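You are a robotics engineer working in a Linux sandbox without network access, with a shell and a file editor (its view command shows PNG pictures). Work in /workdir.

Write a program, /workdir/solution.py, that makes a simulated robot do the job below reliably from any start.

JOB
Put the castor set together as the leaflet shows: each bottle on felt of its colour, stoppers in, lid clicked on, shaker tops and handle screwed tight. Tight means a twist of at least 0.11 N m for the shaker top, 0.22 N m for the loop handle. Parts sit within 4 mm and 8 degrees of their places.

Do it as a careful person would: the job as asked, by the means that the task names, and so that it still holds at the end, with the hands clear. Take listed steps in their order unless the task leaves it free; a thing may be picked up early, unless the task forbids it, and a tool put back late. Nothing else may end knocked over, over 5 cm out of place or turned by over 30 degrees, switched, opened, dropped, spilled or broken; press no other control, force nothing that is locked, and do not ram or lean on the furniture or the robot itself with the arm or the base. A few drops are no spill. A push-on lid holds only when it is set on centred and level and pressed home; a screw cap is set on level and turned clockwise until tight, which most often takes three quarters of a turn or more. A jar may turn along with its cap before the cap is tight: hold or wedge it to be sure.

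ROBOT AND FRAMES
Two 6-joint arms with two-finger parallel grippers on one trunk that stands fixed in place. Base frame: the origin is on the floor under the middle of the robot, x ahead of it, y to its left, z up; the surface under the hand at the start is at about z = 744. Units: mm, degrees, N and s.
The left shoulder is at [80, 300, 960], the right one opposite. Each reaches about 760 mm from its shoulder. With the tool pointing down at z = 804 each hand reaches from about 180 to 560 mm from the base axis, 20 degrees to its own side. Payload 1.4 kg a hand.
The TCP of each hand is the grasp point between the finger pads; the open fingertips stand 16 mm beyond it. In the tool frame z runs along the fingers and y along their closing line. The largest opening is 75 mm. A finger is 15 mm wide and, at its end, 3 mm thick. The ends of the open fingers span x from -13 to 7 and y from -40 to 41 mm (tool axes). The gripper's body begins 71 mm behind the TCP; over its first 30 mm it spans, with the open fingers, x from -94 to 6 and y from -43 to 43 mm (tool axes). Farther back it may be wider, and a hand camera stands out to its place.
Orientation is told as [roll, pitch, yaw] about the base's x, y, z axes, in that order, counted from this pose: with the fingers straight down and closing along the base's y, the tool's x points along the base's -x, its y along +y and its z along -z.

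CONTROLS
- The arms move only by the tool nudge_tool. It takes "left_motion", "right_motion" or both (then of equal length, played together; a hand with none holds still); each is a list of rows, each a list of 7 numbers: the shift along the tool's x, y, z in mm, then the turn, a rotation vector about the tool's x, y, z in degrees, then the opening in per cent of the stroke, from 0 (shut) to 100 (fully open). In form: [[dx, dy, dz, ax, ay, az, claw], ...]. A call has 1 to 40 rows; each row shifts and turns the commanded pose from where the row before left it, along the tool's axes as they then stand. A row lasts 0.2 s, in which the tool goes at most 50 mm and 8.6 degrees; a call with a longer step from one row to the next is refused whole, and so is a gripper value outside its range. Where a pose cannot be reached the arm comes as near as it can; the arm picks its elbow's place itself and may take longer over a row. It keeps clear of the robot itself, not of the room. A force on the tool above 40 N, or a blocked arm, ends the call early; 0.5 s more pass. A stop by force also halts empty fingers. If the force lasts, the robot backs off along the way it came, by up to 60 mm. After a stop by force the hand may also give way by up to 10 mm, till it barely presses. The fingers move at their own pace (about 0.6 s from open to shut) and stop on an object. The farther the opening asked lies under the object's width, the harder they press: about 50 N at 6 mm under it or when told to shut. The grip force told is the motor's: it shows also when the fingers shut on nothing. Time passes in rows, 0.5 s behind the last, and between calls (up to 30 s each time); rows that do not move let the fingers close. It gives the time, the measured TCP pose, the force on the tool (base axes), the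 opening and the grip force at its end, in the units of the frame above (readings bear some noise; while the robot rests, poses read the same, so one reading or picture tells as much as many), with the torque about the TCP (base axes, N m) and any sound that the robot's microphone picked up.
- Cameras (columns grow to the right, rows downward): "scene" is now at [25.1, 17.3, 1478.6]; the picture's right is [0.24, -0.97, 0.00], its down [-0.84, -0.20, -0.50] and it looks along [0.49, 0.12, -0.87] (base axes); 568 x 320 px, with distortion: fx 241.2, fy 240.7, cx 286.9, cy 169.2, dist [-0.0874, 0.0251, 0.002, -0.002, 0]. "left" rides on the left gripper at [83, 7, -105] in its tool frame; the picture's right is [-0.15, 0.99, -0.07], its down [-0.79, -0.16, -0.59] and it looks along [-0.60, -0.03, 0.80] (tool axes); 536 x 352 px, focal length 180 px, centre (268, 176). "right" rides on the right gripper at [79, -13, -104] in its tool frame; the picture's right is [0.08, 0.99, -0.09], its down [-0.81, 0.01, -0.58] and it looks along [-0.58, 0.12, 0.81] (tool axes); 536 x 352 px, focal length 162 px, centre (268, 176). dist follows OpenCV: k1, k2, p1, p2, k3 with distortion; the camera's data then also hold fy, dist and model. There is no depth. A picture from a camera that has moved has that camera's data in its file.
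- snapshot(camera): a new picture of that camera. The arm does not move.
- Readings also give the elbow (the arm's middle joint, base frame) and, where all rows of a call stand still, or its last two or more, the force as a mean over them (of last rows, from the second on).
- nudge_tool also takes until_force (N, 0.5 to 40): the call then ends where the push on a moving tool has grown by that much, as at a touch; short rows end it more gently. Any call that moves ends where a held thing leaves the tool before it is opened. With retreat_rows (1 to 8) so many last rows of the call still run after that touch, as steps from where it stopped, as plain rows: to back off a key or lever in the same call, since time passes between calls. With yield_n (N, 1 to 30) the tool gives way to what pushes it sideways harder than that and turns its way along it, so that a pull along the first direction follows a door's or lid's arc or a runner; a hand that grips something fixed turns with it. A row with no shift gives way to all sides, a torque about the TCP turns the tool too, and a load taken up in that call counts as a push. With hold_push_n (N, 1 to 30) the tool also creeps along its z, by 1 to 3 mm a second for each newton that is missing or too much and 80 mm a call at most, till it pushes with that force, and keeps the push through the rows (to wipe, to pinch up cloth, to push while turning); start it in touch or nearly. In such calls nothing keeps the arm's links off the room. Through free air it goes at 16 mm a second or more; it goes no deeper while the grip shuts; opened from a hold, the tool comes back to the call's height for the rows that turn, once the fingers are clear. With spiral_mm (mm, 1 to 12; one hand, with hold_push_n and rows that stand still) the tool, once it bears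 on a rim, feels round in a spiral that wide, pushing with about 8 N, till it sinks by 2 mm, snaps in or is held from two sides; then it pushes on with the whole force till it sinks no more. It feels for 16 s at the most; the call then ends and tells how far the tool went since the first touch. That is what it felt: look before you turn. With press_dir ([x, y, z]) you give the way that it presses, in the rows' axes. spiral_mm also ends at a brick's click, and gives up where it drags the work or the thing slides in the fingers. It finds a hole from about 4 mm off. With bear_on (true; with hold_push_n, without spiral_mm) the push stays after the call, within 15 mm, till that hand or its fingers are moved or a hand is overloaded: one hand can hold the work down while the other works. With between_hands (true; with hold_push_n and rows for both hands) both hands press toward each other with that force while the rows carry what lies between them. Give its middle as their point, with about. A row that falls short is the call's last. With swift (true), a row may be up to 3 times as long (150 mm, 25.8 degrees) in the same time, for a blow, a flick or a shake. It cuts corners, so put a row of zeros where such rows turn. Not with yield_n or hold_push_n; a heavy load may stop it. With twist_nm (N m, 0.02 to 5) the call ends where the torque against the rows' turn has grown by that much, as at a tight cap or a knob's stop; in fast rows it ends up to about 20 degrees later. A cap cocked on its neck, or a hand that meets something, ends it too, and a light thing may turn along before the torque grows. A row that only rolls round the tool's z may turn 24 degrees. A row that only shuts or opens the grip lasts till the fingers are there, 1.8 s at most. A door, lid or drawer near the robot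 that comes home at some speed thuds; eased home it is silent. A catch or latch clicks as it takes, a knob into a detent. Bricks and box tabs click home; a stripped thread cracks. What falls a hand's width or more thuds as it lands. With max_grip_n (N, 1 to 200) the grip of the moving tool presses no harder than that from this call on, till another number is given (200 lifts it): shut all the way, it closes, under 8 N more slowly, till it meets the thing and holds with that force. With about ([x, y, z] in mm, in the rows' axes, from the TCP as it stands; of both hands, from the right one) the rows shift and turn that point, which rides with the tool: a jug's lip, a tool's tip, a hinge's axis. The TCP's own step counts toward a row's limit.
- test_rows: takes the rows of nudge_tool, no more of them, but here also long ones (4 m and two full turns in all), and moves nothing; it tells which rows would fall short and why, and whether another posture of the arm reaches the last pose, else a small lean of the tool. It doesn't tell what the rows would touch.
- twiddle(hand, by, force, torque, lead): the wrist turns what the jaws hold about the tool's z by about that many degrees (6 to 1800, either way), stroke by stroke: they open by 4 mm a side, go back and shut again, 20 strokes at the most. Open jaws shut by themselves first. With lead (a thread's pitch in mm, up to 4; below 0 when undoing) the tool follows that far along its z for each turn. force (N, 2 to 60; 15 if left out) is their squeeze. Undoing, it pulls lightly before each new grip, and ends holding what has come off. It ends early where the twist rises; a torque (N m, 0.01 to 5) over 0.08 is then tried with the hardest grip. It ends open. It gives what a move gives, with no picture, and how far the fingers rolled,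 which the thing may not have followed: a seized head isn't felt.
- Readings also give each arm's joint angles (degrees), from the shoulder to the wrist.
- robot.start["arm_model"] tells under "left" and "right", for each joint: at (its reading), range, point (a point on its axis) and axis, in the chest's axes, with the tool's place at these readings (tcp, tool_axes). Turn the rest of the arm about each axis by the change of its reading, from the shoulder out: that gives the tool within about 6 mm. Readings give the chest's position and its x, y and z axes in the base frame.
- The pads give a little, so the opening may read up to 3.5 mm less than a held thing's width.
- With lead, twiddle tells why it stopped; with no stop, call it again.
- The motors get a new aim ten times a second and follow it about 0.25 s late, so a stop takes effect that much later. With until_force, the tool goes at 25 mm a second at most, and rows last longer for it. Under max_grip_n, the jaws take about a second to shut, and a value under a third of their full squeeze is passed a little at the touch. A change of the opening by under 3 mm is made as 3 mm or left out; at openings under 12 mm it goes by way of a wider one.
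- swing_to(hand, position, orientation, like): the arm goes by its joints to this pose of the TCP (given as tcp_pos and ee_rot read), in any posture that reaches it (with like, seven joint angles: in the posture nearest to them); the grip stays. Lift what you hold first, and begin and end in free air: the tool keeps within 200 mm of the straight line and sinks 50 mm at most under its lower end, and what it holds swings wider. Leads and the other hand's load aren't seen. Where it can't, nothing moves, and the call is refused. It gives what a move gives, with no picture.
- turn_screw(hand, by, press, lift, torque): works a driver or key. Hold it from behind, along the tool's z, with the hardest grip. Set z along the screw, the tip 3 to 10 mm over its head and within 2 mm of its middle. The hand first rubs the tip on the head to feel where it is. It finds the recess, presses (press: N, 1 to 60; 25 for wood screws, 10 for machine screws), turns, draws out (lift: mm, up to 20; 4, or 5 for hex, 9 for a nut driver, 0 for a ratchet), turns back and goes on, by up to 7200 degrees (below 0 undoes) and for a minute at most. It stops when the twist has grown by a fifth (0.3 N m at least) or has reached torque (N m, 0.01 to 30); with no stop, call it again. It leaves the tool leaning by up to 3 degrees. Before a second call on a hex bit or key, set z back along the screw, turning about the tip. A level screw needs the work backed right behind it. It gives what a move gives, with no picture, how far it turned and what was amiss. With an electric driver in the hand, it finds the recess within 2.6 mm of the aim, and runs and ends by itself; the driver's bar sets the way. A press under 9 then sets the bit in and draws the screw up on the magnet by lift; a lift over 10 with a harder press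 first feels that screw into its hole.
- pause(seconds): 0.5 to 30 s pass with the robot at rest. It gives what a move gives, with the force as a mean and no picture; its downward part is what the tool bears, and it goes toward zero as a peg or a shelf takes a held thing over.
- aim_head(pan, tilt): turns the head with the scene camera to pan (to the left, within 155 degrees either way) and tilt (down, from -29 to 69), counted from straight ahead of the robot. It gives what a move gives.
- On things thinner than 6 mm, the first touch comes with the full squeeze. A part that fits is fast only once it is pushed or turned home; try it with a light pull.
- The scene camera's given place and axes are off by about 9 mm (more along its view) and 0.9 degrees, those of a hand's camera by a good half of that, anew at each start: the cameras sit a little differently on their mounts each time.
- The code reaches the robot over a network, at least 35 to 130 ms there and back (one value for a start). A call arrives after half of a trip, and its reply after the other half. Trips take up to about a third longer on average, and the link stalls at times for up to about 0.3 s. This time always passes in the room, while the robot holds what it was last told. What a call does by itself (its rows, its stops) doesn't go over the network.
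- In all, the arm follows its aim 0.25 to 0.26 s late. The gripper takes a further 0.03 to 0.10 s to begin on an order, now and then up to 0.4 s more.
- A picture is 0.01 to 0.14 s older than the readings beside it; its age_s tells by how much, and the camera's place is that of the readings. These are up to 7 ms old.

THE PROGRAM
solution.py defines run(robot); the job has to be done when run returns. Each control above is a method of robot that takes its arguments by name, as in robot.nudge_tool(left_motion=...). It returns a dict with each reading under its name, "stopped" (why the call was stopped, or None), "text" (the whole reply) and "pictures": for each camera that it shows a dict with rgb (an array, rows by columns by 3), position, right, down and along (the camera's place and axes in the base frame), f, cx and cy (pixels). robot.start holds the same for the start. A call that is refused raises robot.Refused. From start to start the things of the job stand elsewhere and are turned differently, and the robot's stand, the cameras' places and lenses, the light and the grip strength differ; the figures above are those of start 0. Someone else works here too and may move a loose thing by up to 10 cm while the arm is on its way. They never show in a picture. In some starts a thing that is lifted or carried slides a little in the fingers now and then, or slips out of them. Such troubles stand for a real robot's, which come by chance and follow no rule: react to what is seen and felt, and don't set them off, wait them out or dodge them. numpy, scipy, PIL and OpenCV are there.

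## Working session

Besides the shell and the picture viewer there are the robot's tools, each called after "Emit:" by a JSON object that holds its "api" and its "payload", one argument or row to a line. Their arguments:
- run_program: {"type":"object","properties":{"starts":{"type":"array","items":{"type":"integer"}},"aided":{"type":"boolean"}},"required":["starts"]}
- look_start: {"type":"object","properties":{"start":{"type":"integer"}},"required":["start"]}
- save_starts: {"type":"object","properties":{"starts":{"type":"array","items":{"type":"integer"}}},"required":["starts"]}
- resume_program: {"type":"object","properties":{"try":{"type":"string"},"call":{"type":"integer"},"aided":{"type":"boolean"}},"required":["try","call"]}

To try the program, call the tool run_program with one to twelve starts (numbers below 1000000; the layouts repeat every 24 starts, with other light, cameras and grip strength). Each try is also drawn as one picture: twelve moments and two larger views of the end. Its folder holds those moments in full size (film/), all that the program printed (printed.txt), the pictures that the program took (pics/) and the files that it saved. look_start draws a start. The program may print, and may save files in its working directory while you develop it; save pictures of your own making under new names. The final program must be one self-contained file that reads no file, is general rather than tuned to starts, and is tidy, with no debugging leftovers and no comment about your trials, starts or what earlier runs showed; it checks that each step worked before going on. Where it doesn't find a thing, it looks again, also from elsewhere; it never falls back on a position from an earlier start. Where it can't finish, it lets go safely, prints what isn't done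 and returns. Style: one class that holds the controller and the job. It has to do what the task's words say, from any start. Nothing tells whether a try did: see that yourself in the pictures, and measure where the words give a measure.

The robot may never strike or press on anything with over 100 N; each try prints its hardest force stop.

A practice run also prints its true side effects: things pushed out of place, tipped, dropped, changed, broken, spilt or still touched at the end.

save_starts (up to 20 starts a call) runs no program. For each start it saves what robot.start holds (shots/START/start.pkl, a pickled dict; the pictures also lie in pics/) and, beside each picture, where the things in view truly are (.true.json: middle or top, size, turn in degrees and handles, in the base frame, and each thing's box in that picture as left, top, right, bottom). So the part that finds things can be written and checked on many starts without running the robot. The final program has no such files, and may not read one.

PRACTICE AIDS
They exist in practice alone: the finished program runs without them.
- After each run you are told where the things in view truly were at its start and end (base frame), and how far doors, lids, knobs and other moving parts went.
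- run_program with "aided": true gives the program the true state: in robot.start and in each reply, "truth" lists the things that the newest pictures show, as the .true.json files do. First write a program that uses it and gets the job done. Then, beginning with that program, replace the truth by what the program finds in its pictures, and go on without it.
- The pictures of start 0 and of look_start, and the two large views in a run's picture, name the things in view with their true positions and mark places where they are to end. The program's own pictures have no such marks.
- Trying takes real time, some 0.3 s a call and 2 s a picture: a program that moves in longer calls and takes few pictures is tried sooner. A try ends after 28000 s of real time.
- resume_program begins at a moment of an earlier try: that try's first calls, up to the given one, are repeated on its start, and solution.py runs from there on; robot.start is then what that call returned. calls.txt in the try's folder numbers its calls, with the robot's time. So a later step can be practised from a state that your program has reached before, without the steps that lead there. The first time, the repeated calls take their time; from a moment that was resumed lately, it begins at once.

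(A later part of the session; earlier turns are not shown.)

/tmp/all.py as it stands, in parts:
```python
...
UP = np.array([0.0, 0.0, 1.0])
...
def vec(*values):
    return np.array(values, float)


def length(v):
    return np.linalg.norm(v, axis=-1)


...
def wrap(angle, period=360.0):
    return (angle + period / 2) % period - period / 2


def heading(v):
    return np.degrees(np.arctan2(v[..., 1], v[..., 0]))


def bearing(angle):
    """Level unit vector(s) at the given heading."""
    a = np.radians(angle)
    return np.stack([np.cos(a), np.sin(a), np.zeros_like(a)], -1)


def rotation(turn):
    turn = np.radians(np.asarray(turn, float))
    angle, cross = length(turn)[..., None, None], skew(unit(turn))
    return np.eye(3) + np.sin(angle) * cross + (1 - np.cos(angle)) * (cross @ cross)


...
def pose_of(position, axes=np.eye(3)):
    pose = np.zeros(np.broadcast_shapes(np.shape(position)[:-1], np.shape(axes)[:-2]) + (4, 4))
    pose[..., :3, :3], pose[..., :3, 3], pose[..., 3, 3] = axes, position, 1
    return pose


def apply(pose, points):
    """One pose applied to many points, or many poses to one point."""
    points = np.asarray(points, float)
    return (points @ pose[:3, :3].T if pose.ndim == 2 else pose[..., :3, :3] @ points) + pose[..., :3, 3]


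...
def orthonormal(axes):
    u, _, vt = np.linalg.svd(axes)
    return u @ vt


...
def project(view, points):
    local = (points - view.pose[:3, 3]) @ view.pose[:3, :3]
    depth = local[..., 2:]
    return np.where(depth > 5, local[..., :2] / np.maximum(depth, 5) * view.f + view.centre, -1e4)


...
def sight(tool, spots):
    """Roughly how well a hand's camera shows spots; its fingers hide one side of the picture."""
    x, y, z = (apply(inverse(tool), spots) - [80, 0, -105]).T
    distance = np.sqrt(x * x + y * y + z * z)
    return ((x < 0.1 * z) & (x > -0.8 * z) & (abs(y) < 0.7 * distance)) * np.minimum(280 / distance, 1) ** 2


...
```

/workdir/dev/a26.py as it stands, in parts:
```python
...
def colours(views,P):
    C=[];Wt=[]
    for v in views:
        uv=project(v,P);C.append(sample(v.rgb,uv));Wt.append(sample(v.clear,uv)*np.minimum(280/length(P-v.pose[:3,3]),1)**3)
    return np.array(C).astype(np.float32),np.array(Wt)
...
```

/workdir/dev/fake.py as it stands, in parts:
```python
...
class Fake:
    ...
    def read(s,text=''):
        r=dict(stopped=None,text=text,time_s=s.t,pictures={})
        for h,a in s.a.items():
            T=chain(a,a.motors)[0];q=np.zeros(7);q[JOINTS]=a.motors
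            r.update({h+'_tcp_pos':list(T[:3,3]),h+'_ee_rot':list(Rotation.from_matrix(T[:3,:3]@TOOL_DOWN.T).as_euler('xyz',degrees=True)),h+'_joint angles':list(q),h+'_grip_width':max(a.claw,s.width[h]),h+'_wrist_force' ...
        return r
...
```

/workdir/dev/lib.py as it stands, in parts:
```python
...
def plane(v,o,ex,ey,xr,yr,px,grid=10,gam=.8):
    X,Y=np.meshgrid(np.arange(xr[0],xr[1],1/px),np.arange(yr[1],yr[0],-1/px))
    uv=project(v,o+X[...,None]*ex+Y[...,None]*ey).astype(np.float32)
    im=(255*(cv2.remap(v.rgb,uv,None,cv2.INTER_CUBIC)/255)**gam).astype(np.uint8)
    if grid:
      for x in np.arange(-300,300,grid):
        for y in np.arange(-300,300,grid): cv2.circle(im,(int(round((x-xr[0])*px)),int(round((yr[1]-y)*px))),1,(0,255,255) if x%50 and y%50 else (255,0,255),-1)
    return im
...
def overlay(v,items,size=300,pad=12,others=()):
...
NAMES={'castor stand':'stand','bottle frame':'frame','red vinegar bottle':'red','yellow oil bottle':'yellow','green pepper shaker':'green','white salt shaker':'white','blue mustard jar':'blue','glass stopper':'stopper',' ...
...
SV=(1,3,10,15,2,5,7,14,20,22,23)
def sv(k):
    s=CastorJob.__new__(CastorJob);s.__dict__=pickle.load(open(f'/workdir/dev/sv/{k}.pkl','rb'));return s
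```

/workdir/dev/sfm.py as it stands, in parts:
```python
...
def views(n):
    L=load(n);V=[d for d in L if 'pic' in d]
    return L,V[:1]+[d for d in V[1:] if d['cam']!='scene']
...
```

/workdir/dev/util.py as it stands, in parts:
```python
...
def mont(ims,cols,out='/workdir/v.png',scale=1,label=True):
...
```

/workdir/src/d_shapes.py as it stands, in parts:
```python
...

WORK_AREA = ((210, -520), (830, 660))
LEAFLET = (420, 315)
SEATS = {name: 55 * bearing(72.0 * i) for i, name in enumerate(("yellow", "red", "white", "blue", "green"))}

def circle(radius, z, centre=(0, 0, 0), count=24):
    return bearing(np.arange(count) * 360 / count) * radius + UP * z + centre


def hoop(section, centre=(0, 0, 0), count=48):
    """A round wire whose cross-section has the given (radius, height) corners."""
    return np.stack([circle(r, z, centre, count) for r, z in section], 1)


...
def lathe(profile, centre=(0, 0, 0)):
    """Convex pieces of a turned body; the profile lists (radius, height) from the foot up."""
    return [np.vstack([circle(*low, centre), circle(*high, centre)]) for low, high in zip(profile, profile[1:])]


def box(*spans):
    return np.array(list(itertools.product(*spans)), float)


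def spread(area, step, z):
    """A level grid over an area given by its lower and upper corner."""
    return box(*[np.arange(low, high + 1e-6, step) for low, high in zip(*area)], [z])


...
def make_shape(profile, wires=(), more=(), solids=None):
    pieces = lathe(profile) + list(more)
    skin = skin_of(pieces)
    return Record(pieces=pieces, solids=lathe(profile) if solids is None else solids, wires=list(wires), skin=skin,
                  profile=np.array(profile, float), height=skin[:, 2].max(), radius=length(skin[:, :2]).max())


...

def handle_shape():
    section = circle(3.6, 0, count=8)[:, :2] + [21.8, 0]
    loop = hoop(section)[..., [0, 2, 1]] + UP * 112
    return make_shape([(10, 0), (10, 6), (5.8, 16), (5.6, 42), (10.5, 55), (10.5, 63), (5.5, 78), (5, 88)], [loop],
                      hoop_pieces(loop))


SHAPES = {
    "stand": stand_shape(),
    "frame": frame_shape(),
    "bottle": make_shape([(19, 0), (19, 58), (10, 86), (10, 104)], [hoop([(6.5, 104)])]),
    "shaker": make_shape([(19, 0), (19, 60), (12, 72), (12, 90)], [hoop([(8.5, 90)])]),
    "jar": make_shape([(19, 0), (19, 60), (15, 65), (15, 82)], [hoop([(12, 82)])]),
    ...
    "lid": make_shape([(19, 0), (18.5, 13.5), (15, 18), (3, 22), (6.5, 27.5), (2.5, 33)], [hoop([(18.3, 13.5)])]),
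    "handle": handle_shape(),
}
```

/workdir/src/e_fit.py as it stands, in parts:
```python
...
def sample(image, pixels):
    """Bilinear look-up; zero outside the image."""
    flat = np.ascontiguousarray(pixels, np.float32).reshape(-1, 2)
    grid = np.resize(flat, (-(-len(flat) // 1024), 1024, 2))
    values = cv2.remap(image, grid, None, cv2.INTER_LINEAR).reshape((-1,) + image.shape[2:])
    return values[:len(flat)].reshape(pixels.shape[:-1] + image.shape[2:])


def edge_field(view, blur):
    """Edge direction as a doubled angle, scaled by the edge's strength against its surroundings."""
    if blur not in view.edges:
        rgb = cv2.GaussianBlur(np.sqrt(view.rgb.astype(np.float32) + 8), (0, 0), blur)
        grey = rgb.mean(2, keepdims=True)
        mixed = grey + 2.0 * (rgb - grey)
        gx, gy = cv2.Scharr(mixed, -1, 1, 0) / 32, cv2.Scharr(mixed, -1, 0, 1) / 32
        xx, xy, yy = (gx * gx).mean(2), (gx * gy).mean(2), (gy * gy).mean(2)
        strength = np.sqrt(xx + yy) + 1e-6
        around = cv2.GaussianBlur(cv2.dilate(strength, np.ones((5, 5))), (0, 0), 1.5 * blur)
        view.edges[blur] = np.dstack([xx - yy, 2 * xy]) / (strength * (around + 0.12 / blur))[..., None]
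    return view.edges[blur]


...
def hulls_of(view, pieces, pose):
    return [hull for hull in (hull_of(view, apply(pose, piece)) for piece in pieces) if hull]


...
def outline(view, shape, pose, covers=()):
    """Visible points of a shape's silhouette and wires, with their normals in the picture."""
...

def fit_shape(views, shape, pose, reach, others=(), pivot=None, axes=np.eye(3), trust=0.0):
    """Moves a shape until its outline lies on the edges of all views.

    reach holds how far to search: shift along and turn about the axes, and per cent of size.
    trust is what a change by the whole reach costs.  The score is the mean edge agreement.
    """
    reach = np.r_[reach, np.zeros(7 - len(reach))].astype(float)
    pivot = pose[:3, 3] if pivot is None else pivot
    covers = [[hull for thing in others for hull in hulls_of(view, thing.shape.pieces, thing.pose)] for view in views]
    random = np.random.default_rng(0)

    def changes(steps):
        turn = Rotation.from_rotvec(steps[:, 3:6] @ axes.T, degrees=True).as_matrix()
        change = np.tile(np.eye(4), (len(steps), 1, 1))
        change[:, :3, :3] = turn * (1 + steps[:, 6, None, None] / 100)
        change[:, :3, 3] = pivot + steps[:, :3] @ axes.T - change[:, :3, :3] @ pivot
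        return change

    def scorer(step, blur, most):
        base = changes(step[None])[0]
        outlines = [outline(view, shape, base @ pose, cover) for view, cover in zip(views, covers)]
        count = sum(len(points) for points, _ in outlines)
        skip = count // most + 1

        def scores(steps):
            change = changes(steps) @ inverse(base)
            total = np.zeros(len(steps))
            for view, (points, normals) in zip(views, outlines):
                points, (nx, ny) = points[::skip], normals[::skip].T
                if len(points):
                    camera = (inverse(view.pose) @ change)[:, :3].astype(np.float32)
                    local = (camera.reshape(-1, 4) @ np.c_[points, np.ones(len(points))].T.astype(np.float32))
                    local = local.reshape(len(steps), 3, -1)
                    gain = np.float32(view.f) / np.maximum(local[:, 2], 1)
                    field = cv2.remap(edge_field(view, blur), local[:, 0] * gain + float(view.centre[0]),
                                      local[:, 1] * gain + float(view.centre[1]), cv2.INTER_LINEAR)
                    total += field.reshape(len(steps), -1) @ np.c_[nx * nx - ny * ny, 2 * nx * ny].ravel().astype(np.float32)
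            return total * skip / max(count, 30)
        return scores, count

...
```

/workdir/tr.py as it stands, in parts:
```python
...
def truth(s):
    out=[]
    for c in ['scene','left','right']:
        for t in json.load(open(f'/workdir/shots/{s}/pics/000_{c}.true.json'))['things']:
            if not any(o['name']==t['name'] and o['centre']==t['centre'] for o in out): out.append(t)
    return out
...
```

View /workdir/v.png

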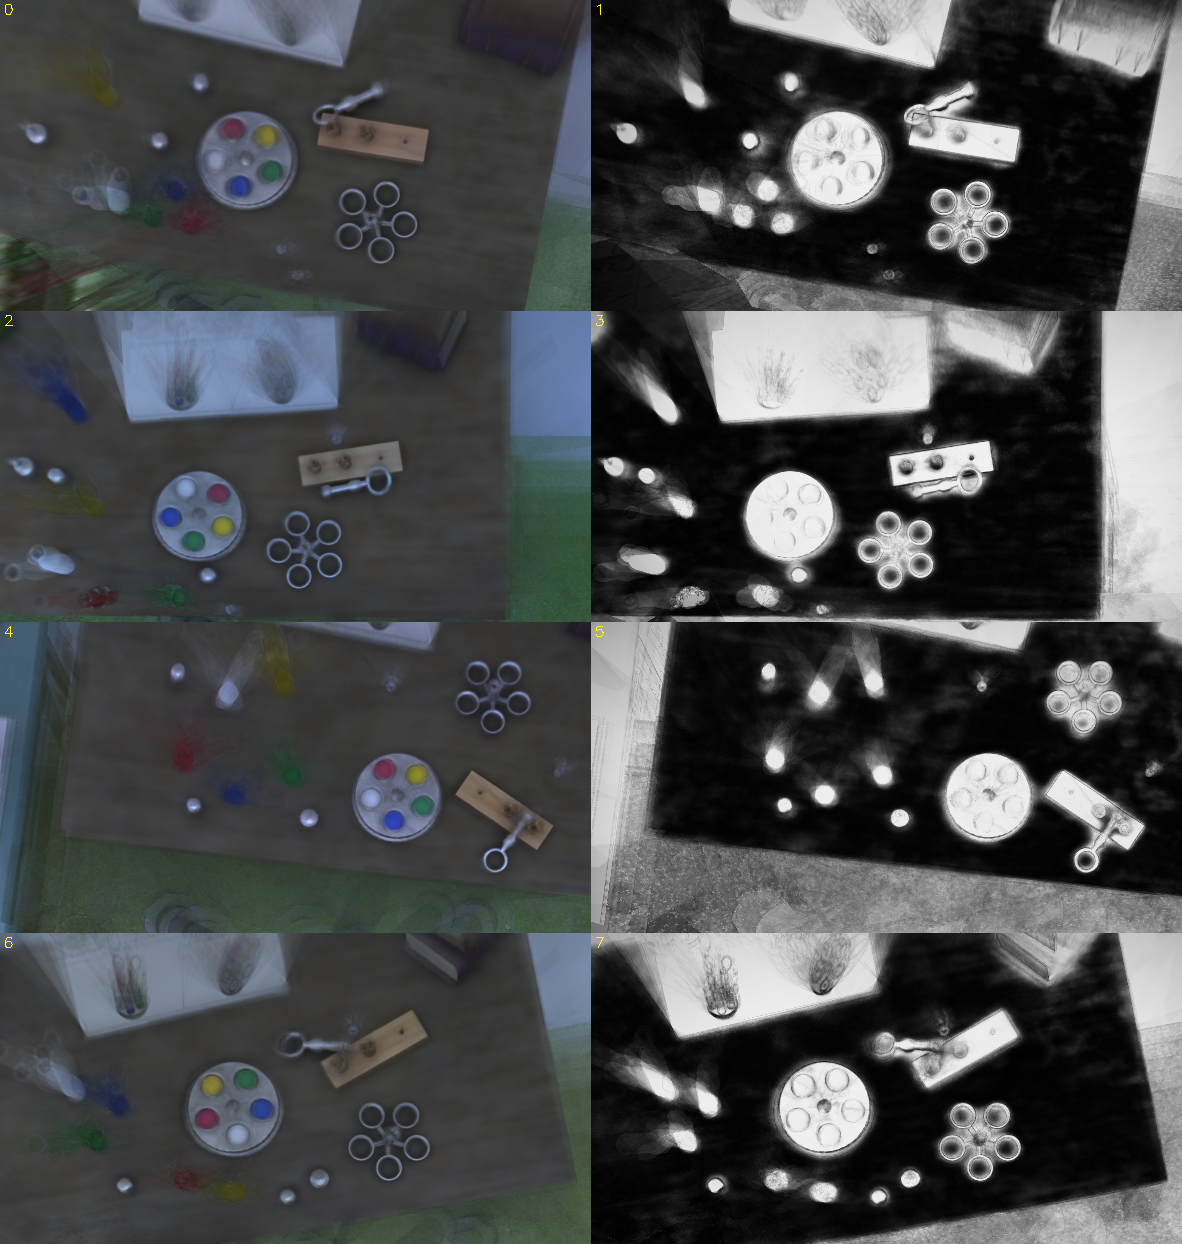

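```bash
cd /workdir && python3 - <<'E'
p='src/e_fit.py';s=open(p).read()
s=s.replace("""        view.edges[blur] = np.dstack([xx - yy, 2 * xy]) / (strength * (around + 0.12 / blur))[..., None]
""","""        view.edges[blur] = np.dstack([xx - yy, 2 * xy]) * (view.clear / (strength * (around + 0.12 / blur)))[..., None]
""")
s=s.replace("def fit_shape(",'''def agreement(view, points, normals, changes, blur):
    """How well the edges lie along an outline, summed over its points, after each of many changes of pose."""
    if not len(points):
        return np.zeros(len(changes))
    camera = (inverse(view.pose) @ changes)[:, :3].astype(np.float32)
    local = camera.reshape(-1, 4) @ np.c_[points, np.ones(len(points))].T.astype(np.float32)
    x, y, z = np.swapaxes(local.reshape(len(changes), 3, -1), 0, 1)
    gain = np.float32(view.f) / np.maximum(z, 1)
    field = cv2.remap(edge_field(view, blur), x * gain + float(view.centre[0]), y * gain + float(view.centre[1]),
                      cv2.INTER_LINEAR)
    nx, ny = normals.T.astype(np.float32)
    return field.reshape(len(changes), -1) @ np.c_[nx * nx - ny * ny, 2 * nx * ny].ravel()


def covers_in(view, things):
    return [hull for thing in things for hull in hulls_of(view, thing.shape.pieces, thing.pose)]


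def fit_shape(''')
s=s.replace("    covers = [[hull for thing in others for hull in hulls_of(view, thing.shape.pieces, thing.pose)] for view in views]\n","    covers = [covers_in(view, others) for view in views]\n")
i=s.index("            total = np.zeros(len(steps))");j=s.index("        return scores, count")
s=s[:i]+'''            return sum(agreement(view, points[::skip], normals[::skip], change, blur)
                       for view, (points, normals) in zip(views, outlines)) * skip / max(count, 30)
'''+s[j:]
open(p,'w').write(s)
E
cat > src/f_find.py <<'E'
# ---------------------------------------------------------------- finding things

def best_views(views, spot, count=12):
    worth = np.array([sight(view.tool, spot) if view.arm else 1 for view in views]) + 1e-6
    return [views[i] for i in np.argsort(-worth)[:count] if worth[i] > 0.15 * worth.max()]


def overhead(views, z):
    """A view from straight above, merged from the others at one height; it also tells where the table is bare."""
    spots = spread(WORK_AREA, MAP_STEP, z)
    rows = len(np.unique(spots[:, 0]))
    middle = (np.abs(spots[:, :2] - [470, 50]) < [140, 400]).all(1)
    colour, odd, weight = 0, 0.02, 0.02
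    for view in views:
        pixels = project(view, spots)
        trust = sample(view.clear, pixels) * np.minimum(280 / length(spots - view.pose[:3, 3]), 1) ** 3
        if np.count_nonzero(trust) > 1000:
            seen = sample(np.log(view.rgb + np.float32(12)), pixels)
            off = seen - np.median(seen[np.argsort(trust * (1 + 9 * middle))[-min(np.count_nonzero(trust), 25000):]], 0)
            odd += trust * np.minimum(length(2.5 * off - 1.5 * off.mean(1, keepdims=True)) / 0.8, 1)
            colour, weight = colour + trust[:, None] * seen, weight + trust
    rgb = np.clip(np.exp((colour + 0.08) / weight[:, None]) - 12, 0, 255).astype(np.uint8).reshape(rows, -1, 3)
    height = 20000.0
    return Record(rgb=rgb, odd=(odd / weight).astype(np.float32).reshape(rows, -1), arm=None, edges={},
                  clear=np.ones(rgb.shape[:2], np.float32), f=height / MAP_STEP, centre=np.zeros(2),
                  pose=pose_of(spots[0] + UP * height, [[0, 1, 0], [1, 0, 0], [0, 0, -1]]))


def hues(rgb):
    """How much colours look like each of the felts' colours."""
    r, g, b = np.moveaxis(np.log(np.asarray(rgb, np.float32) + 12), -1, 0)
    high, low = np.maximum, np.minimum
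    return {"yellow": low(r, g) - b - abs(r - g - 0.1), "red": r - high(g, b) - 0.1, "blue": b - high(r, g),
            "green": g - high(r, b) + 0.1, "white": 0.4 - np.ptp([r, g, b], axis=0)}


def colour_at(views, points):
    seen = [sample(view.rgb, pixels)[sample(view.clear, pixels) > 0.99]
            for view in best_views(views, points[0]) for pixels in [project(view, points)]]
    return np.median(np.vstack(seen + [np.zeros(3)]), 0)


def scan(views, shape, axes, spots):
    """Edge agreement of a shape that is turned one way, at each of many spots."""
    scores = np.zeros(len(spots))
    tiles = np.floor(spots[:, :2] / (130 if views[0].arm else 300)) @ [1, 100]
    for here in (tiles == tile for tile in np.unique(tiles)):
        middle, count = spots[here].mean(0), 10
        moves = pose_of(spots[here] - middle)
        for view in best_views(views, middle):
            points, normals = outline(view, shape, pose_of(middle, axes))
            skip = len(points) // (50 if view.arm else 140) + 1
            scores[here] += agreement(view, points[::skip], normals[::skip], moves, 1.6)
            count += len(points) / skip
        scores[here] /= count
    return scores


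def peaks(spots, scores, count, apart):
    """Indices of the best spots that lie apart from each other."""
    scores, found = scores.copy(), []
    while len(found) < count and len(scores) and scores.max() > -np.inf:
        found.append(scores.argmax())
        scores[length((spots - spots[found[-1]])[:, :2]) < apart] = -np.inf
    return found


E
sed -i 's/^WORK_AREA/MAP_STEP = 2.0\nWORK_AREA/' src/d_shapes.py
cd dev; cat > a27.py <<'E'
from lib import *
ims=[];H=[]
for k in SV:
    s=sv(k);T=truth(k);t0=time.time();V=s.views;top=overhead(V,s.table+18);hu=hues(cv2.GaussianBlur(top.rgb,(0,0),4))
    ring=cv2.circle(np.zeros((61,61),np.uint8),(30,30),27,1,1);sc=np.min([cv2.dilate(hu[c],ring) for c in SEATS if c!='white'],0)+np.mean([cv2.dilate(hu[c],ring) for c in SEATS if c!='white'],0)
    spots=spread(WORK_AREA,2,s.table);pk=peaks(spots,sc.ravel(),2,80);o=spots[pk[0]];yaws=np.arange(0,360,3.)
    y=yaws[sample(hu['blue'],project(top,o+55*bearing(yaws))).argmax()]-216;vs=best_views(V,o,16)
    f=fit_shape(vs,SHAPES['stand'],pose_of(o,rotation(UP*y)),[10,10,16,0,0,8,10]);f=fit_shape(vs,SHAPES['stand'],f.pose,[3,3,3,1.5,1.5,2,2]);st=T[0];assert 'stand' in st['name']
    print(k,sc.ravel()[pk],f.pose[:3,3]-[*st['centre'][:2],st['foot_top_z'][0]],round(f.score,2),'scale %.3f %.3f'%(length(f.pose[:3,0]),st['size'][0]/180),wrap(heading(f.pose[:3,0])-54-st['yaw']).round(1),f.step[3:5],round(time.time()-t0,1))
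    print('   ',[(c[0],max(h,key=h.get)[0],round(float(h[c]),2),round(float(sorted(h.values())[-2]),2)) for c in SEATS for h in [hues(colour_at(V,apply(f.pose,circle(8,21,SEATS[c],8))))]],[(c[0],max(h,key=h.get)[0],round(float(h[c]),2),round(float(sorted(h.values())[-2]),2)) for t in T for c in [NAMES.get(t['name'])] if c in SEATS for h in [hues(colour_at(V,circle(8,-12,t['centre'],8)))]])
    s.stand=f.pose;s.scale=length(f.pose[:3,0]);s.table=f.pose[2,3]
    for v in V: v.edges={}
    pickle.dump(s.__dict__,open(f'sv/{k}.pkl','wb'))
    for t in T:
        if t['name']=='stopper holder' and len(H)<8 and k in(10,23):
            o=vec(*t['centre'][:2],s.table);e=bearing(t['yaw'])
            for v in best_views(V,o,4): H.append(overlay(v,[(make_shape([(1,0),(1,1)],solids=[box((-100,100),(-30,30),(0,10))]),pose_of(o,rotation(UP*t['yaw'])*s.scale))],380))
mont(H,4)
E
export OPENBLAS_NUM_THREADS=1; python3 a27.py
```

```text
1 [1.09 0.53] [1.56 0.69 1.71] 0.53 scale 1.068 1.067 -0.2 [-0.27 -0.33] 4.2
    [('y', 'y', 1.03, 0.12), ('r', 'r', 0.59, -0.65), ('w', 'w', 0.32, 0.02), ('b', 'b', 0.68, -0.53), ('g', 'g', 0.58, -0.18)] [('r', 'r', 1.08, -0.92), ('y', 'y', 0.99, 0.16), ('g', 'g', 0.68, -0.37), ('w', 'w', 0.32, 0.03), ('b', 'b', 0.56, -0.25)]
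3 [1.18 0.72] [4.24 0.93 0.88] 0.55 scale 1.077 1.078 -0.3 [-0.34 -0.8 ] 3.2
    [('y', 'y', 1.13, 0.06), ('r', 'r', 0.65, -0.51), ('w', 'w', 0.35, 0.09), ('b', 'b', 0.67, -0.5), ('g', 'g', 0.56, -0.23)] [('r', 'r', 0.81, -0.54), ('y', 'y', 1.08, 0.07), ('g', 'g', 0.7, -0.23), ('w', 'w', 0.36, 0.09), ('b', 'b', 0.34, 0.02)]
10 [1.2 0.5] [2.04 2.46 4.45] 0.56 scale 0.995 1.000 0.1 [ 0.2  -0.15] 2.8
    [('y', 'y', 1.08, 0.1), ('r', 'r', 0.6, -0.59), ('w', 'w', 0.29, 0.06), ('b', 'b', 0.61, -0.5), ('g', 'g', 0.67, -0.26)] [('r', 'r', 0.73, -0.43), ('y', 'y', 0.78, 0.07), ('g', 'g', 0.75, -0.34), ('w', 'w', 0.29, 0.07), ('b', 'b', 0.45, -0.22)]
15 [1.06 0.47] [-1.12  0.75 -0.61] 0.57 scale 0.926 0.928 0.2 [0.61 0.58] 2.9
    [('y', 'y', 1.29, 0.04), ('r', 'r', 0.74, -0.52), ('w', 'w', 0.3, 0.1), ('b', 'b', 0.69, -0.52), ('g', 'g', 0.56, -0.3)] [('r', 'r', 0.83, -0.64), ('y', 'y', 1.13, 0.02), ('g', 'g', 0.78, -0.39), ('w', 'w', 0.34, 0.09), ('b', 'b', 0.42, -0.15)]
2 [1.14 0.5 ] [-0.29  1.54  1.53] 0.54 scale 0.978 0.983 0.1 [0.23 0.16] 3.1
    [('y', 'y', 1.28, 0.05), ('r', 'r', 0.67, -0.55), ('w', 'w', 0.37, 0.07), ('b', 'b', 0.84, -0.6), ('g', 'g', 0.49, -0.33)] [('r', 'r', 1.09, -0.89), ('y', 'y', 0.98, 0.09), ('g', 'g', 0.81, -0.31), ('w', 'w', 0.37, 0.08), ('b', 'b', 0.54, -0.29)]
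5 [0.92 0.48] [-0.1  -0.48 -0.7 ] 0.53 scale 1.065 1.061 -0.1 [ 0.4  -0.16] 3.3
    [('y', 'y', 0.95, 0.17), ('r', 'r', 0.75, -0.64), ('w', 'w', 0.19, 0.09), ('b', 'b', 0.52, -0.33), ('g', 'g', 0.62, -0.16)] [('r', 'r', 0.9, -0.69), ('y', 'y', 0.8, 0.11), ('g', 'g', 0.79, -0.39), ('w', 'w', 0.21, 0.09), ('b', 'b', 0.46, -0.11)]
7 [1.07 0.71] [1.16 0.68 1.51] 0.53 scale 0.959 0.961 0.6 [ 0.41 -0.05] 3.1
    [('y', 'y', 1.07, 0.02), ('r', 'r', 0.54, -0.49), ('w', 'w', 0.36, 0.13), ('b', 'b', 0.62, -0.52), ('g', 'g', 0.58, -0.27)] [('r', 'r', 0.76, -0.6), ('y', 'y', 1.0, 0.04), ('g', 'g', 0.86, -0.39), ('w', 'w', 0.36, 0.12), ('b', 'b', 0.41, -0.17)]
14 [1.19 0.47] [ 0.67  0.49 -0.67] 0.55 scale 1.014 1.017 0.1 [-0.01  0.2 ] 3.4
    [('y', 'y', 1.15, 0.04), ('r', 'r', 0.68, -0.47), ('w', 'w', 0.26, 0.09), ('b', 'b', 0.55, -0.42), ('g', 'g', 0.65, -0.25)] [('r', 'r', 0.73, -0.38), ('y', 'y', 1.04, 0.0), ('g', 'g', 0.51, -0.16), ('w', 'w', 0.26, 0.11), ('b', 'b', 0.55, -0.26)]
20 [1.43 0.48] [-0.97 -0.93  1.65] 0.55 scale 0.987 0.989 0.1 [-0.67  0.3 ] 3.2
    [('y', 'y', 1.62, 0.03), ('r', 'r', 0.8, -0.64), ('w', 'w', 0.28, 0.06), ('b', 'b', 0.71, -0.56), ('g', 'g', 0.65, -0.42)] [('r', 'r', 0.94, -0.77), ('y', 'y', 1.4, 0.06), ('g', 'g', 0.73, -0.36), ('w', 'w', 0.17, 0.09), ('b', 'b', 0.37, 0.03)]
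22 [1.11 0.41] [-0.65 -1.78 -2.08] 0.56 scale 1.059 1.061 -0.3 [-0.45  0.2 ] 3.0
    [('y', 'y', 0.91, 0.12), ('r', 'r', 0.53, -0.57), ('w', 'w', 0.35, 0.05), ('b', 'b', 0.64, -0.5), ('g', 'g', 0.59, -0.18)] [('r', 'r', 0.84, -0.59), ('y', 'y', 0.95, 0.07), ('g', 'g', 0.56, -0.15), ('w', 'w', 0.34, 0.06), ('b', 'b', 0.42, -0.09)]
23 [1.16 0.58] [ 0.6  -0.12  2.92] 0.57 scale 1.077 1.078 -0.1 [-0.03 -0.2 ] 3.2
    [('y', 'y', 1.05, 0.14), ('r', 'r', 0.66, -0.66), ('w', 'w', 0.32, 0.04), ('b', 'b', 0.68, -0.57), ('g', 'g', 0.65, -0.25)] [('r', 'r', 0.76, -0.73), ('y', 'y', 0.72, 0.13), ('g', 'g', 0.71, -0.44), ('w', 'w', 0.36, 0.06), ('b', 'b', 0.42, -0.1)]
```

View /workdir/v.png

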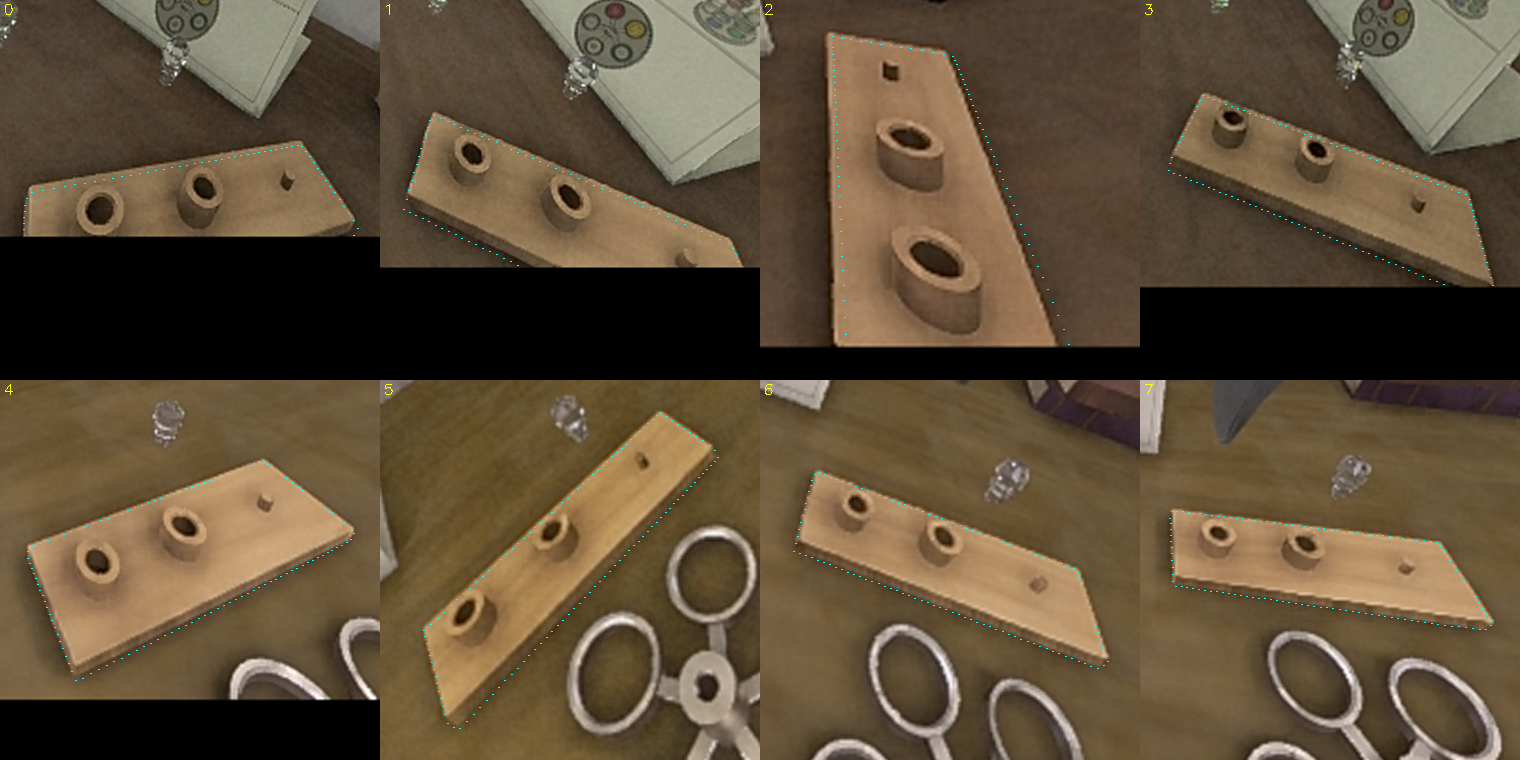

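```bash
cd /workdir && python3 - <<'E'
p='src/d_shapes.py';s=open(p).read()
s=s.replace("def handle_shape():",'''def holder_shape():
    board = box((-100, 100), (-30, 30), (0, 12))
    sockets = [lathe([(11, 12), (11, 28)], at)[0] for at in SOCKETS]
    return make_shape([(1, 0), (1, 12)], [hoop([(6.8, 28)], at, 32) for at in SOCKETS],
                      [board, box((57, 63), (-3, 3), (12, 22))] + sockets, [board[1::2]])


def handle_shape():''').replace('''    "handle": handle_shape(),
''','''    "handle": handle_shape(),
    "holder": holder_shape(),
''').replace("SEATS = {","SOCKETS = (vec(-70, 0, 0), vec(-10, 0, 0))\nSEATS = {")
open(p,'w').write(s)
E
cd dev; cat >> lib.py <<'E'
def merged(V,pose,ex,ey,o,xr,yr,px,n=5,grid=10):
    o=apply(pose,o);return np.mean([plane(v,o,pose[:3,:3]@ex,pose[:3,:3]@ey,xr,yr,px,grid) for v in best_views(V,o,n)],0).astype(np.uint8)
E
cat > a28.py <<'E'
from lib import *
ims=[]
for k in (10,7,23,15):
    s=sv(k);T=truth(k);V=s.views;top=overhead(V,s.table+9)
    for t in T:
        n=NAMES.get(t['name']);o=vec(*t['centre'][:2],s.table);vs=best_views(V,o,16)
        if n=='holder' and k in(10,23):
            f=max((fit_shape(vs,SHAPES[n],pose_of(o,rotation(UP*(t['yaw']+d))*s.scale),[6,6,3,0,0,3]) for d in (0,180)),key=lambda f:f.score);print(n,f.step,f.score);ims.append(merged(V,f.pose,vec(1,0,0),vec(0,1,0),UP*28,(-105,105),(-35,35),3.5))
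        if n=='handle':
            t0=time.time();sp=spread((o[:2]-70,o[:2]+70),3,s.table+5);R=[rotation(UP*y)@rotation([90,0,0])*s.scale for y in range(0,360,6)];S=np.array([scan([top],SHAPES[n],r,sp-r@UP*112) for r in R])
            i,j=np.unravel_index(S.argmax(),S.shape);f=Record(pose=pose_of(sp[j]-R[i]@UP*112,R[i]))
            for reach in ([6,10,6,12,6,35],[3,3,3,4,3,15]): f=fit_shape(vs,SHAPES[n],f.pose,reach,(),apply(f.pose,UP*100),orthonormal(f.pose[:3,:3]))
            print(n,S.max(),f.score,apply(f.pose,UP*69)-t['centre'],time.time()-t0);ims.append(merged(V,f.pose,UP,vec(1,0,0),UP*0,(-5,143),(-30,30),5,2));ims.append(merged(V,f.pose,UP,vec(1,0,0),UP*0,(-5,143),(-30,30),5,1))
mont(ims,2)
E
export OPENBLAS_NUM_THREADS=1; python3 a28.py
```

```text
handle 0.6022818088531494 0.52759475 [2.51 2.26 4.74] 1.72837495803833
holder [ 1.13  2.37 -0.96  0.    0.   -0.03  0.  ] 0.70628315
handle 0.6058287337019637 0.48577285 [2.72 0.83 1.63] 1.6569111347198486
handle 0.6112531026204427 0.4541371 [-0.23 -0.44  5.57] 1.7128369808197021
holder [ 0.29 -0.02 -0.52  0.    0.   -0.32  0.  ] 0.68712074
handle 0.5317267542300017 0.5176568 [-1.17 -0.55 -1.33] 1.8478593826293945
```

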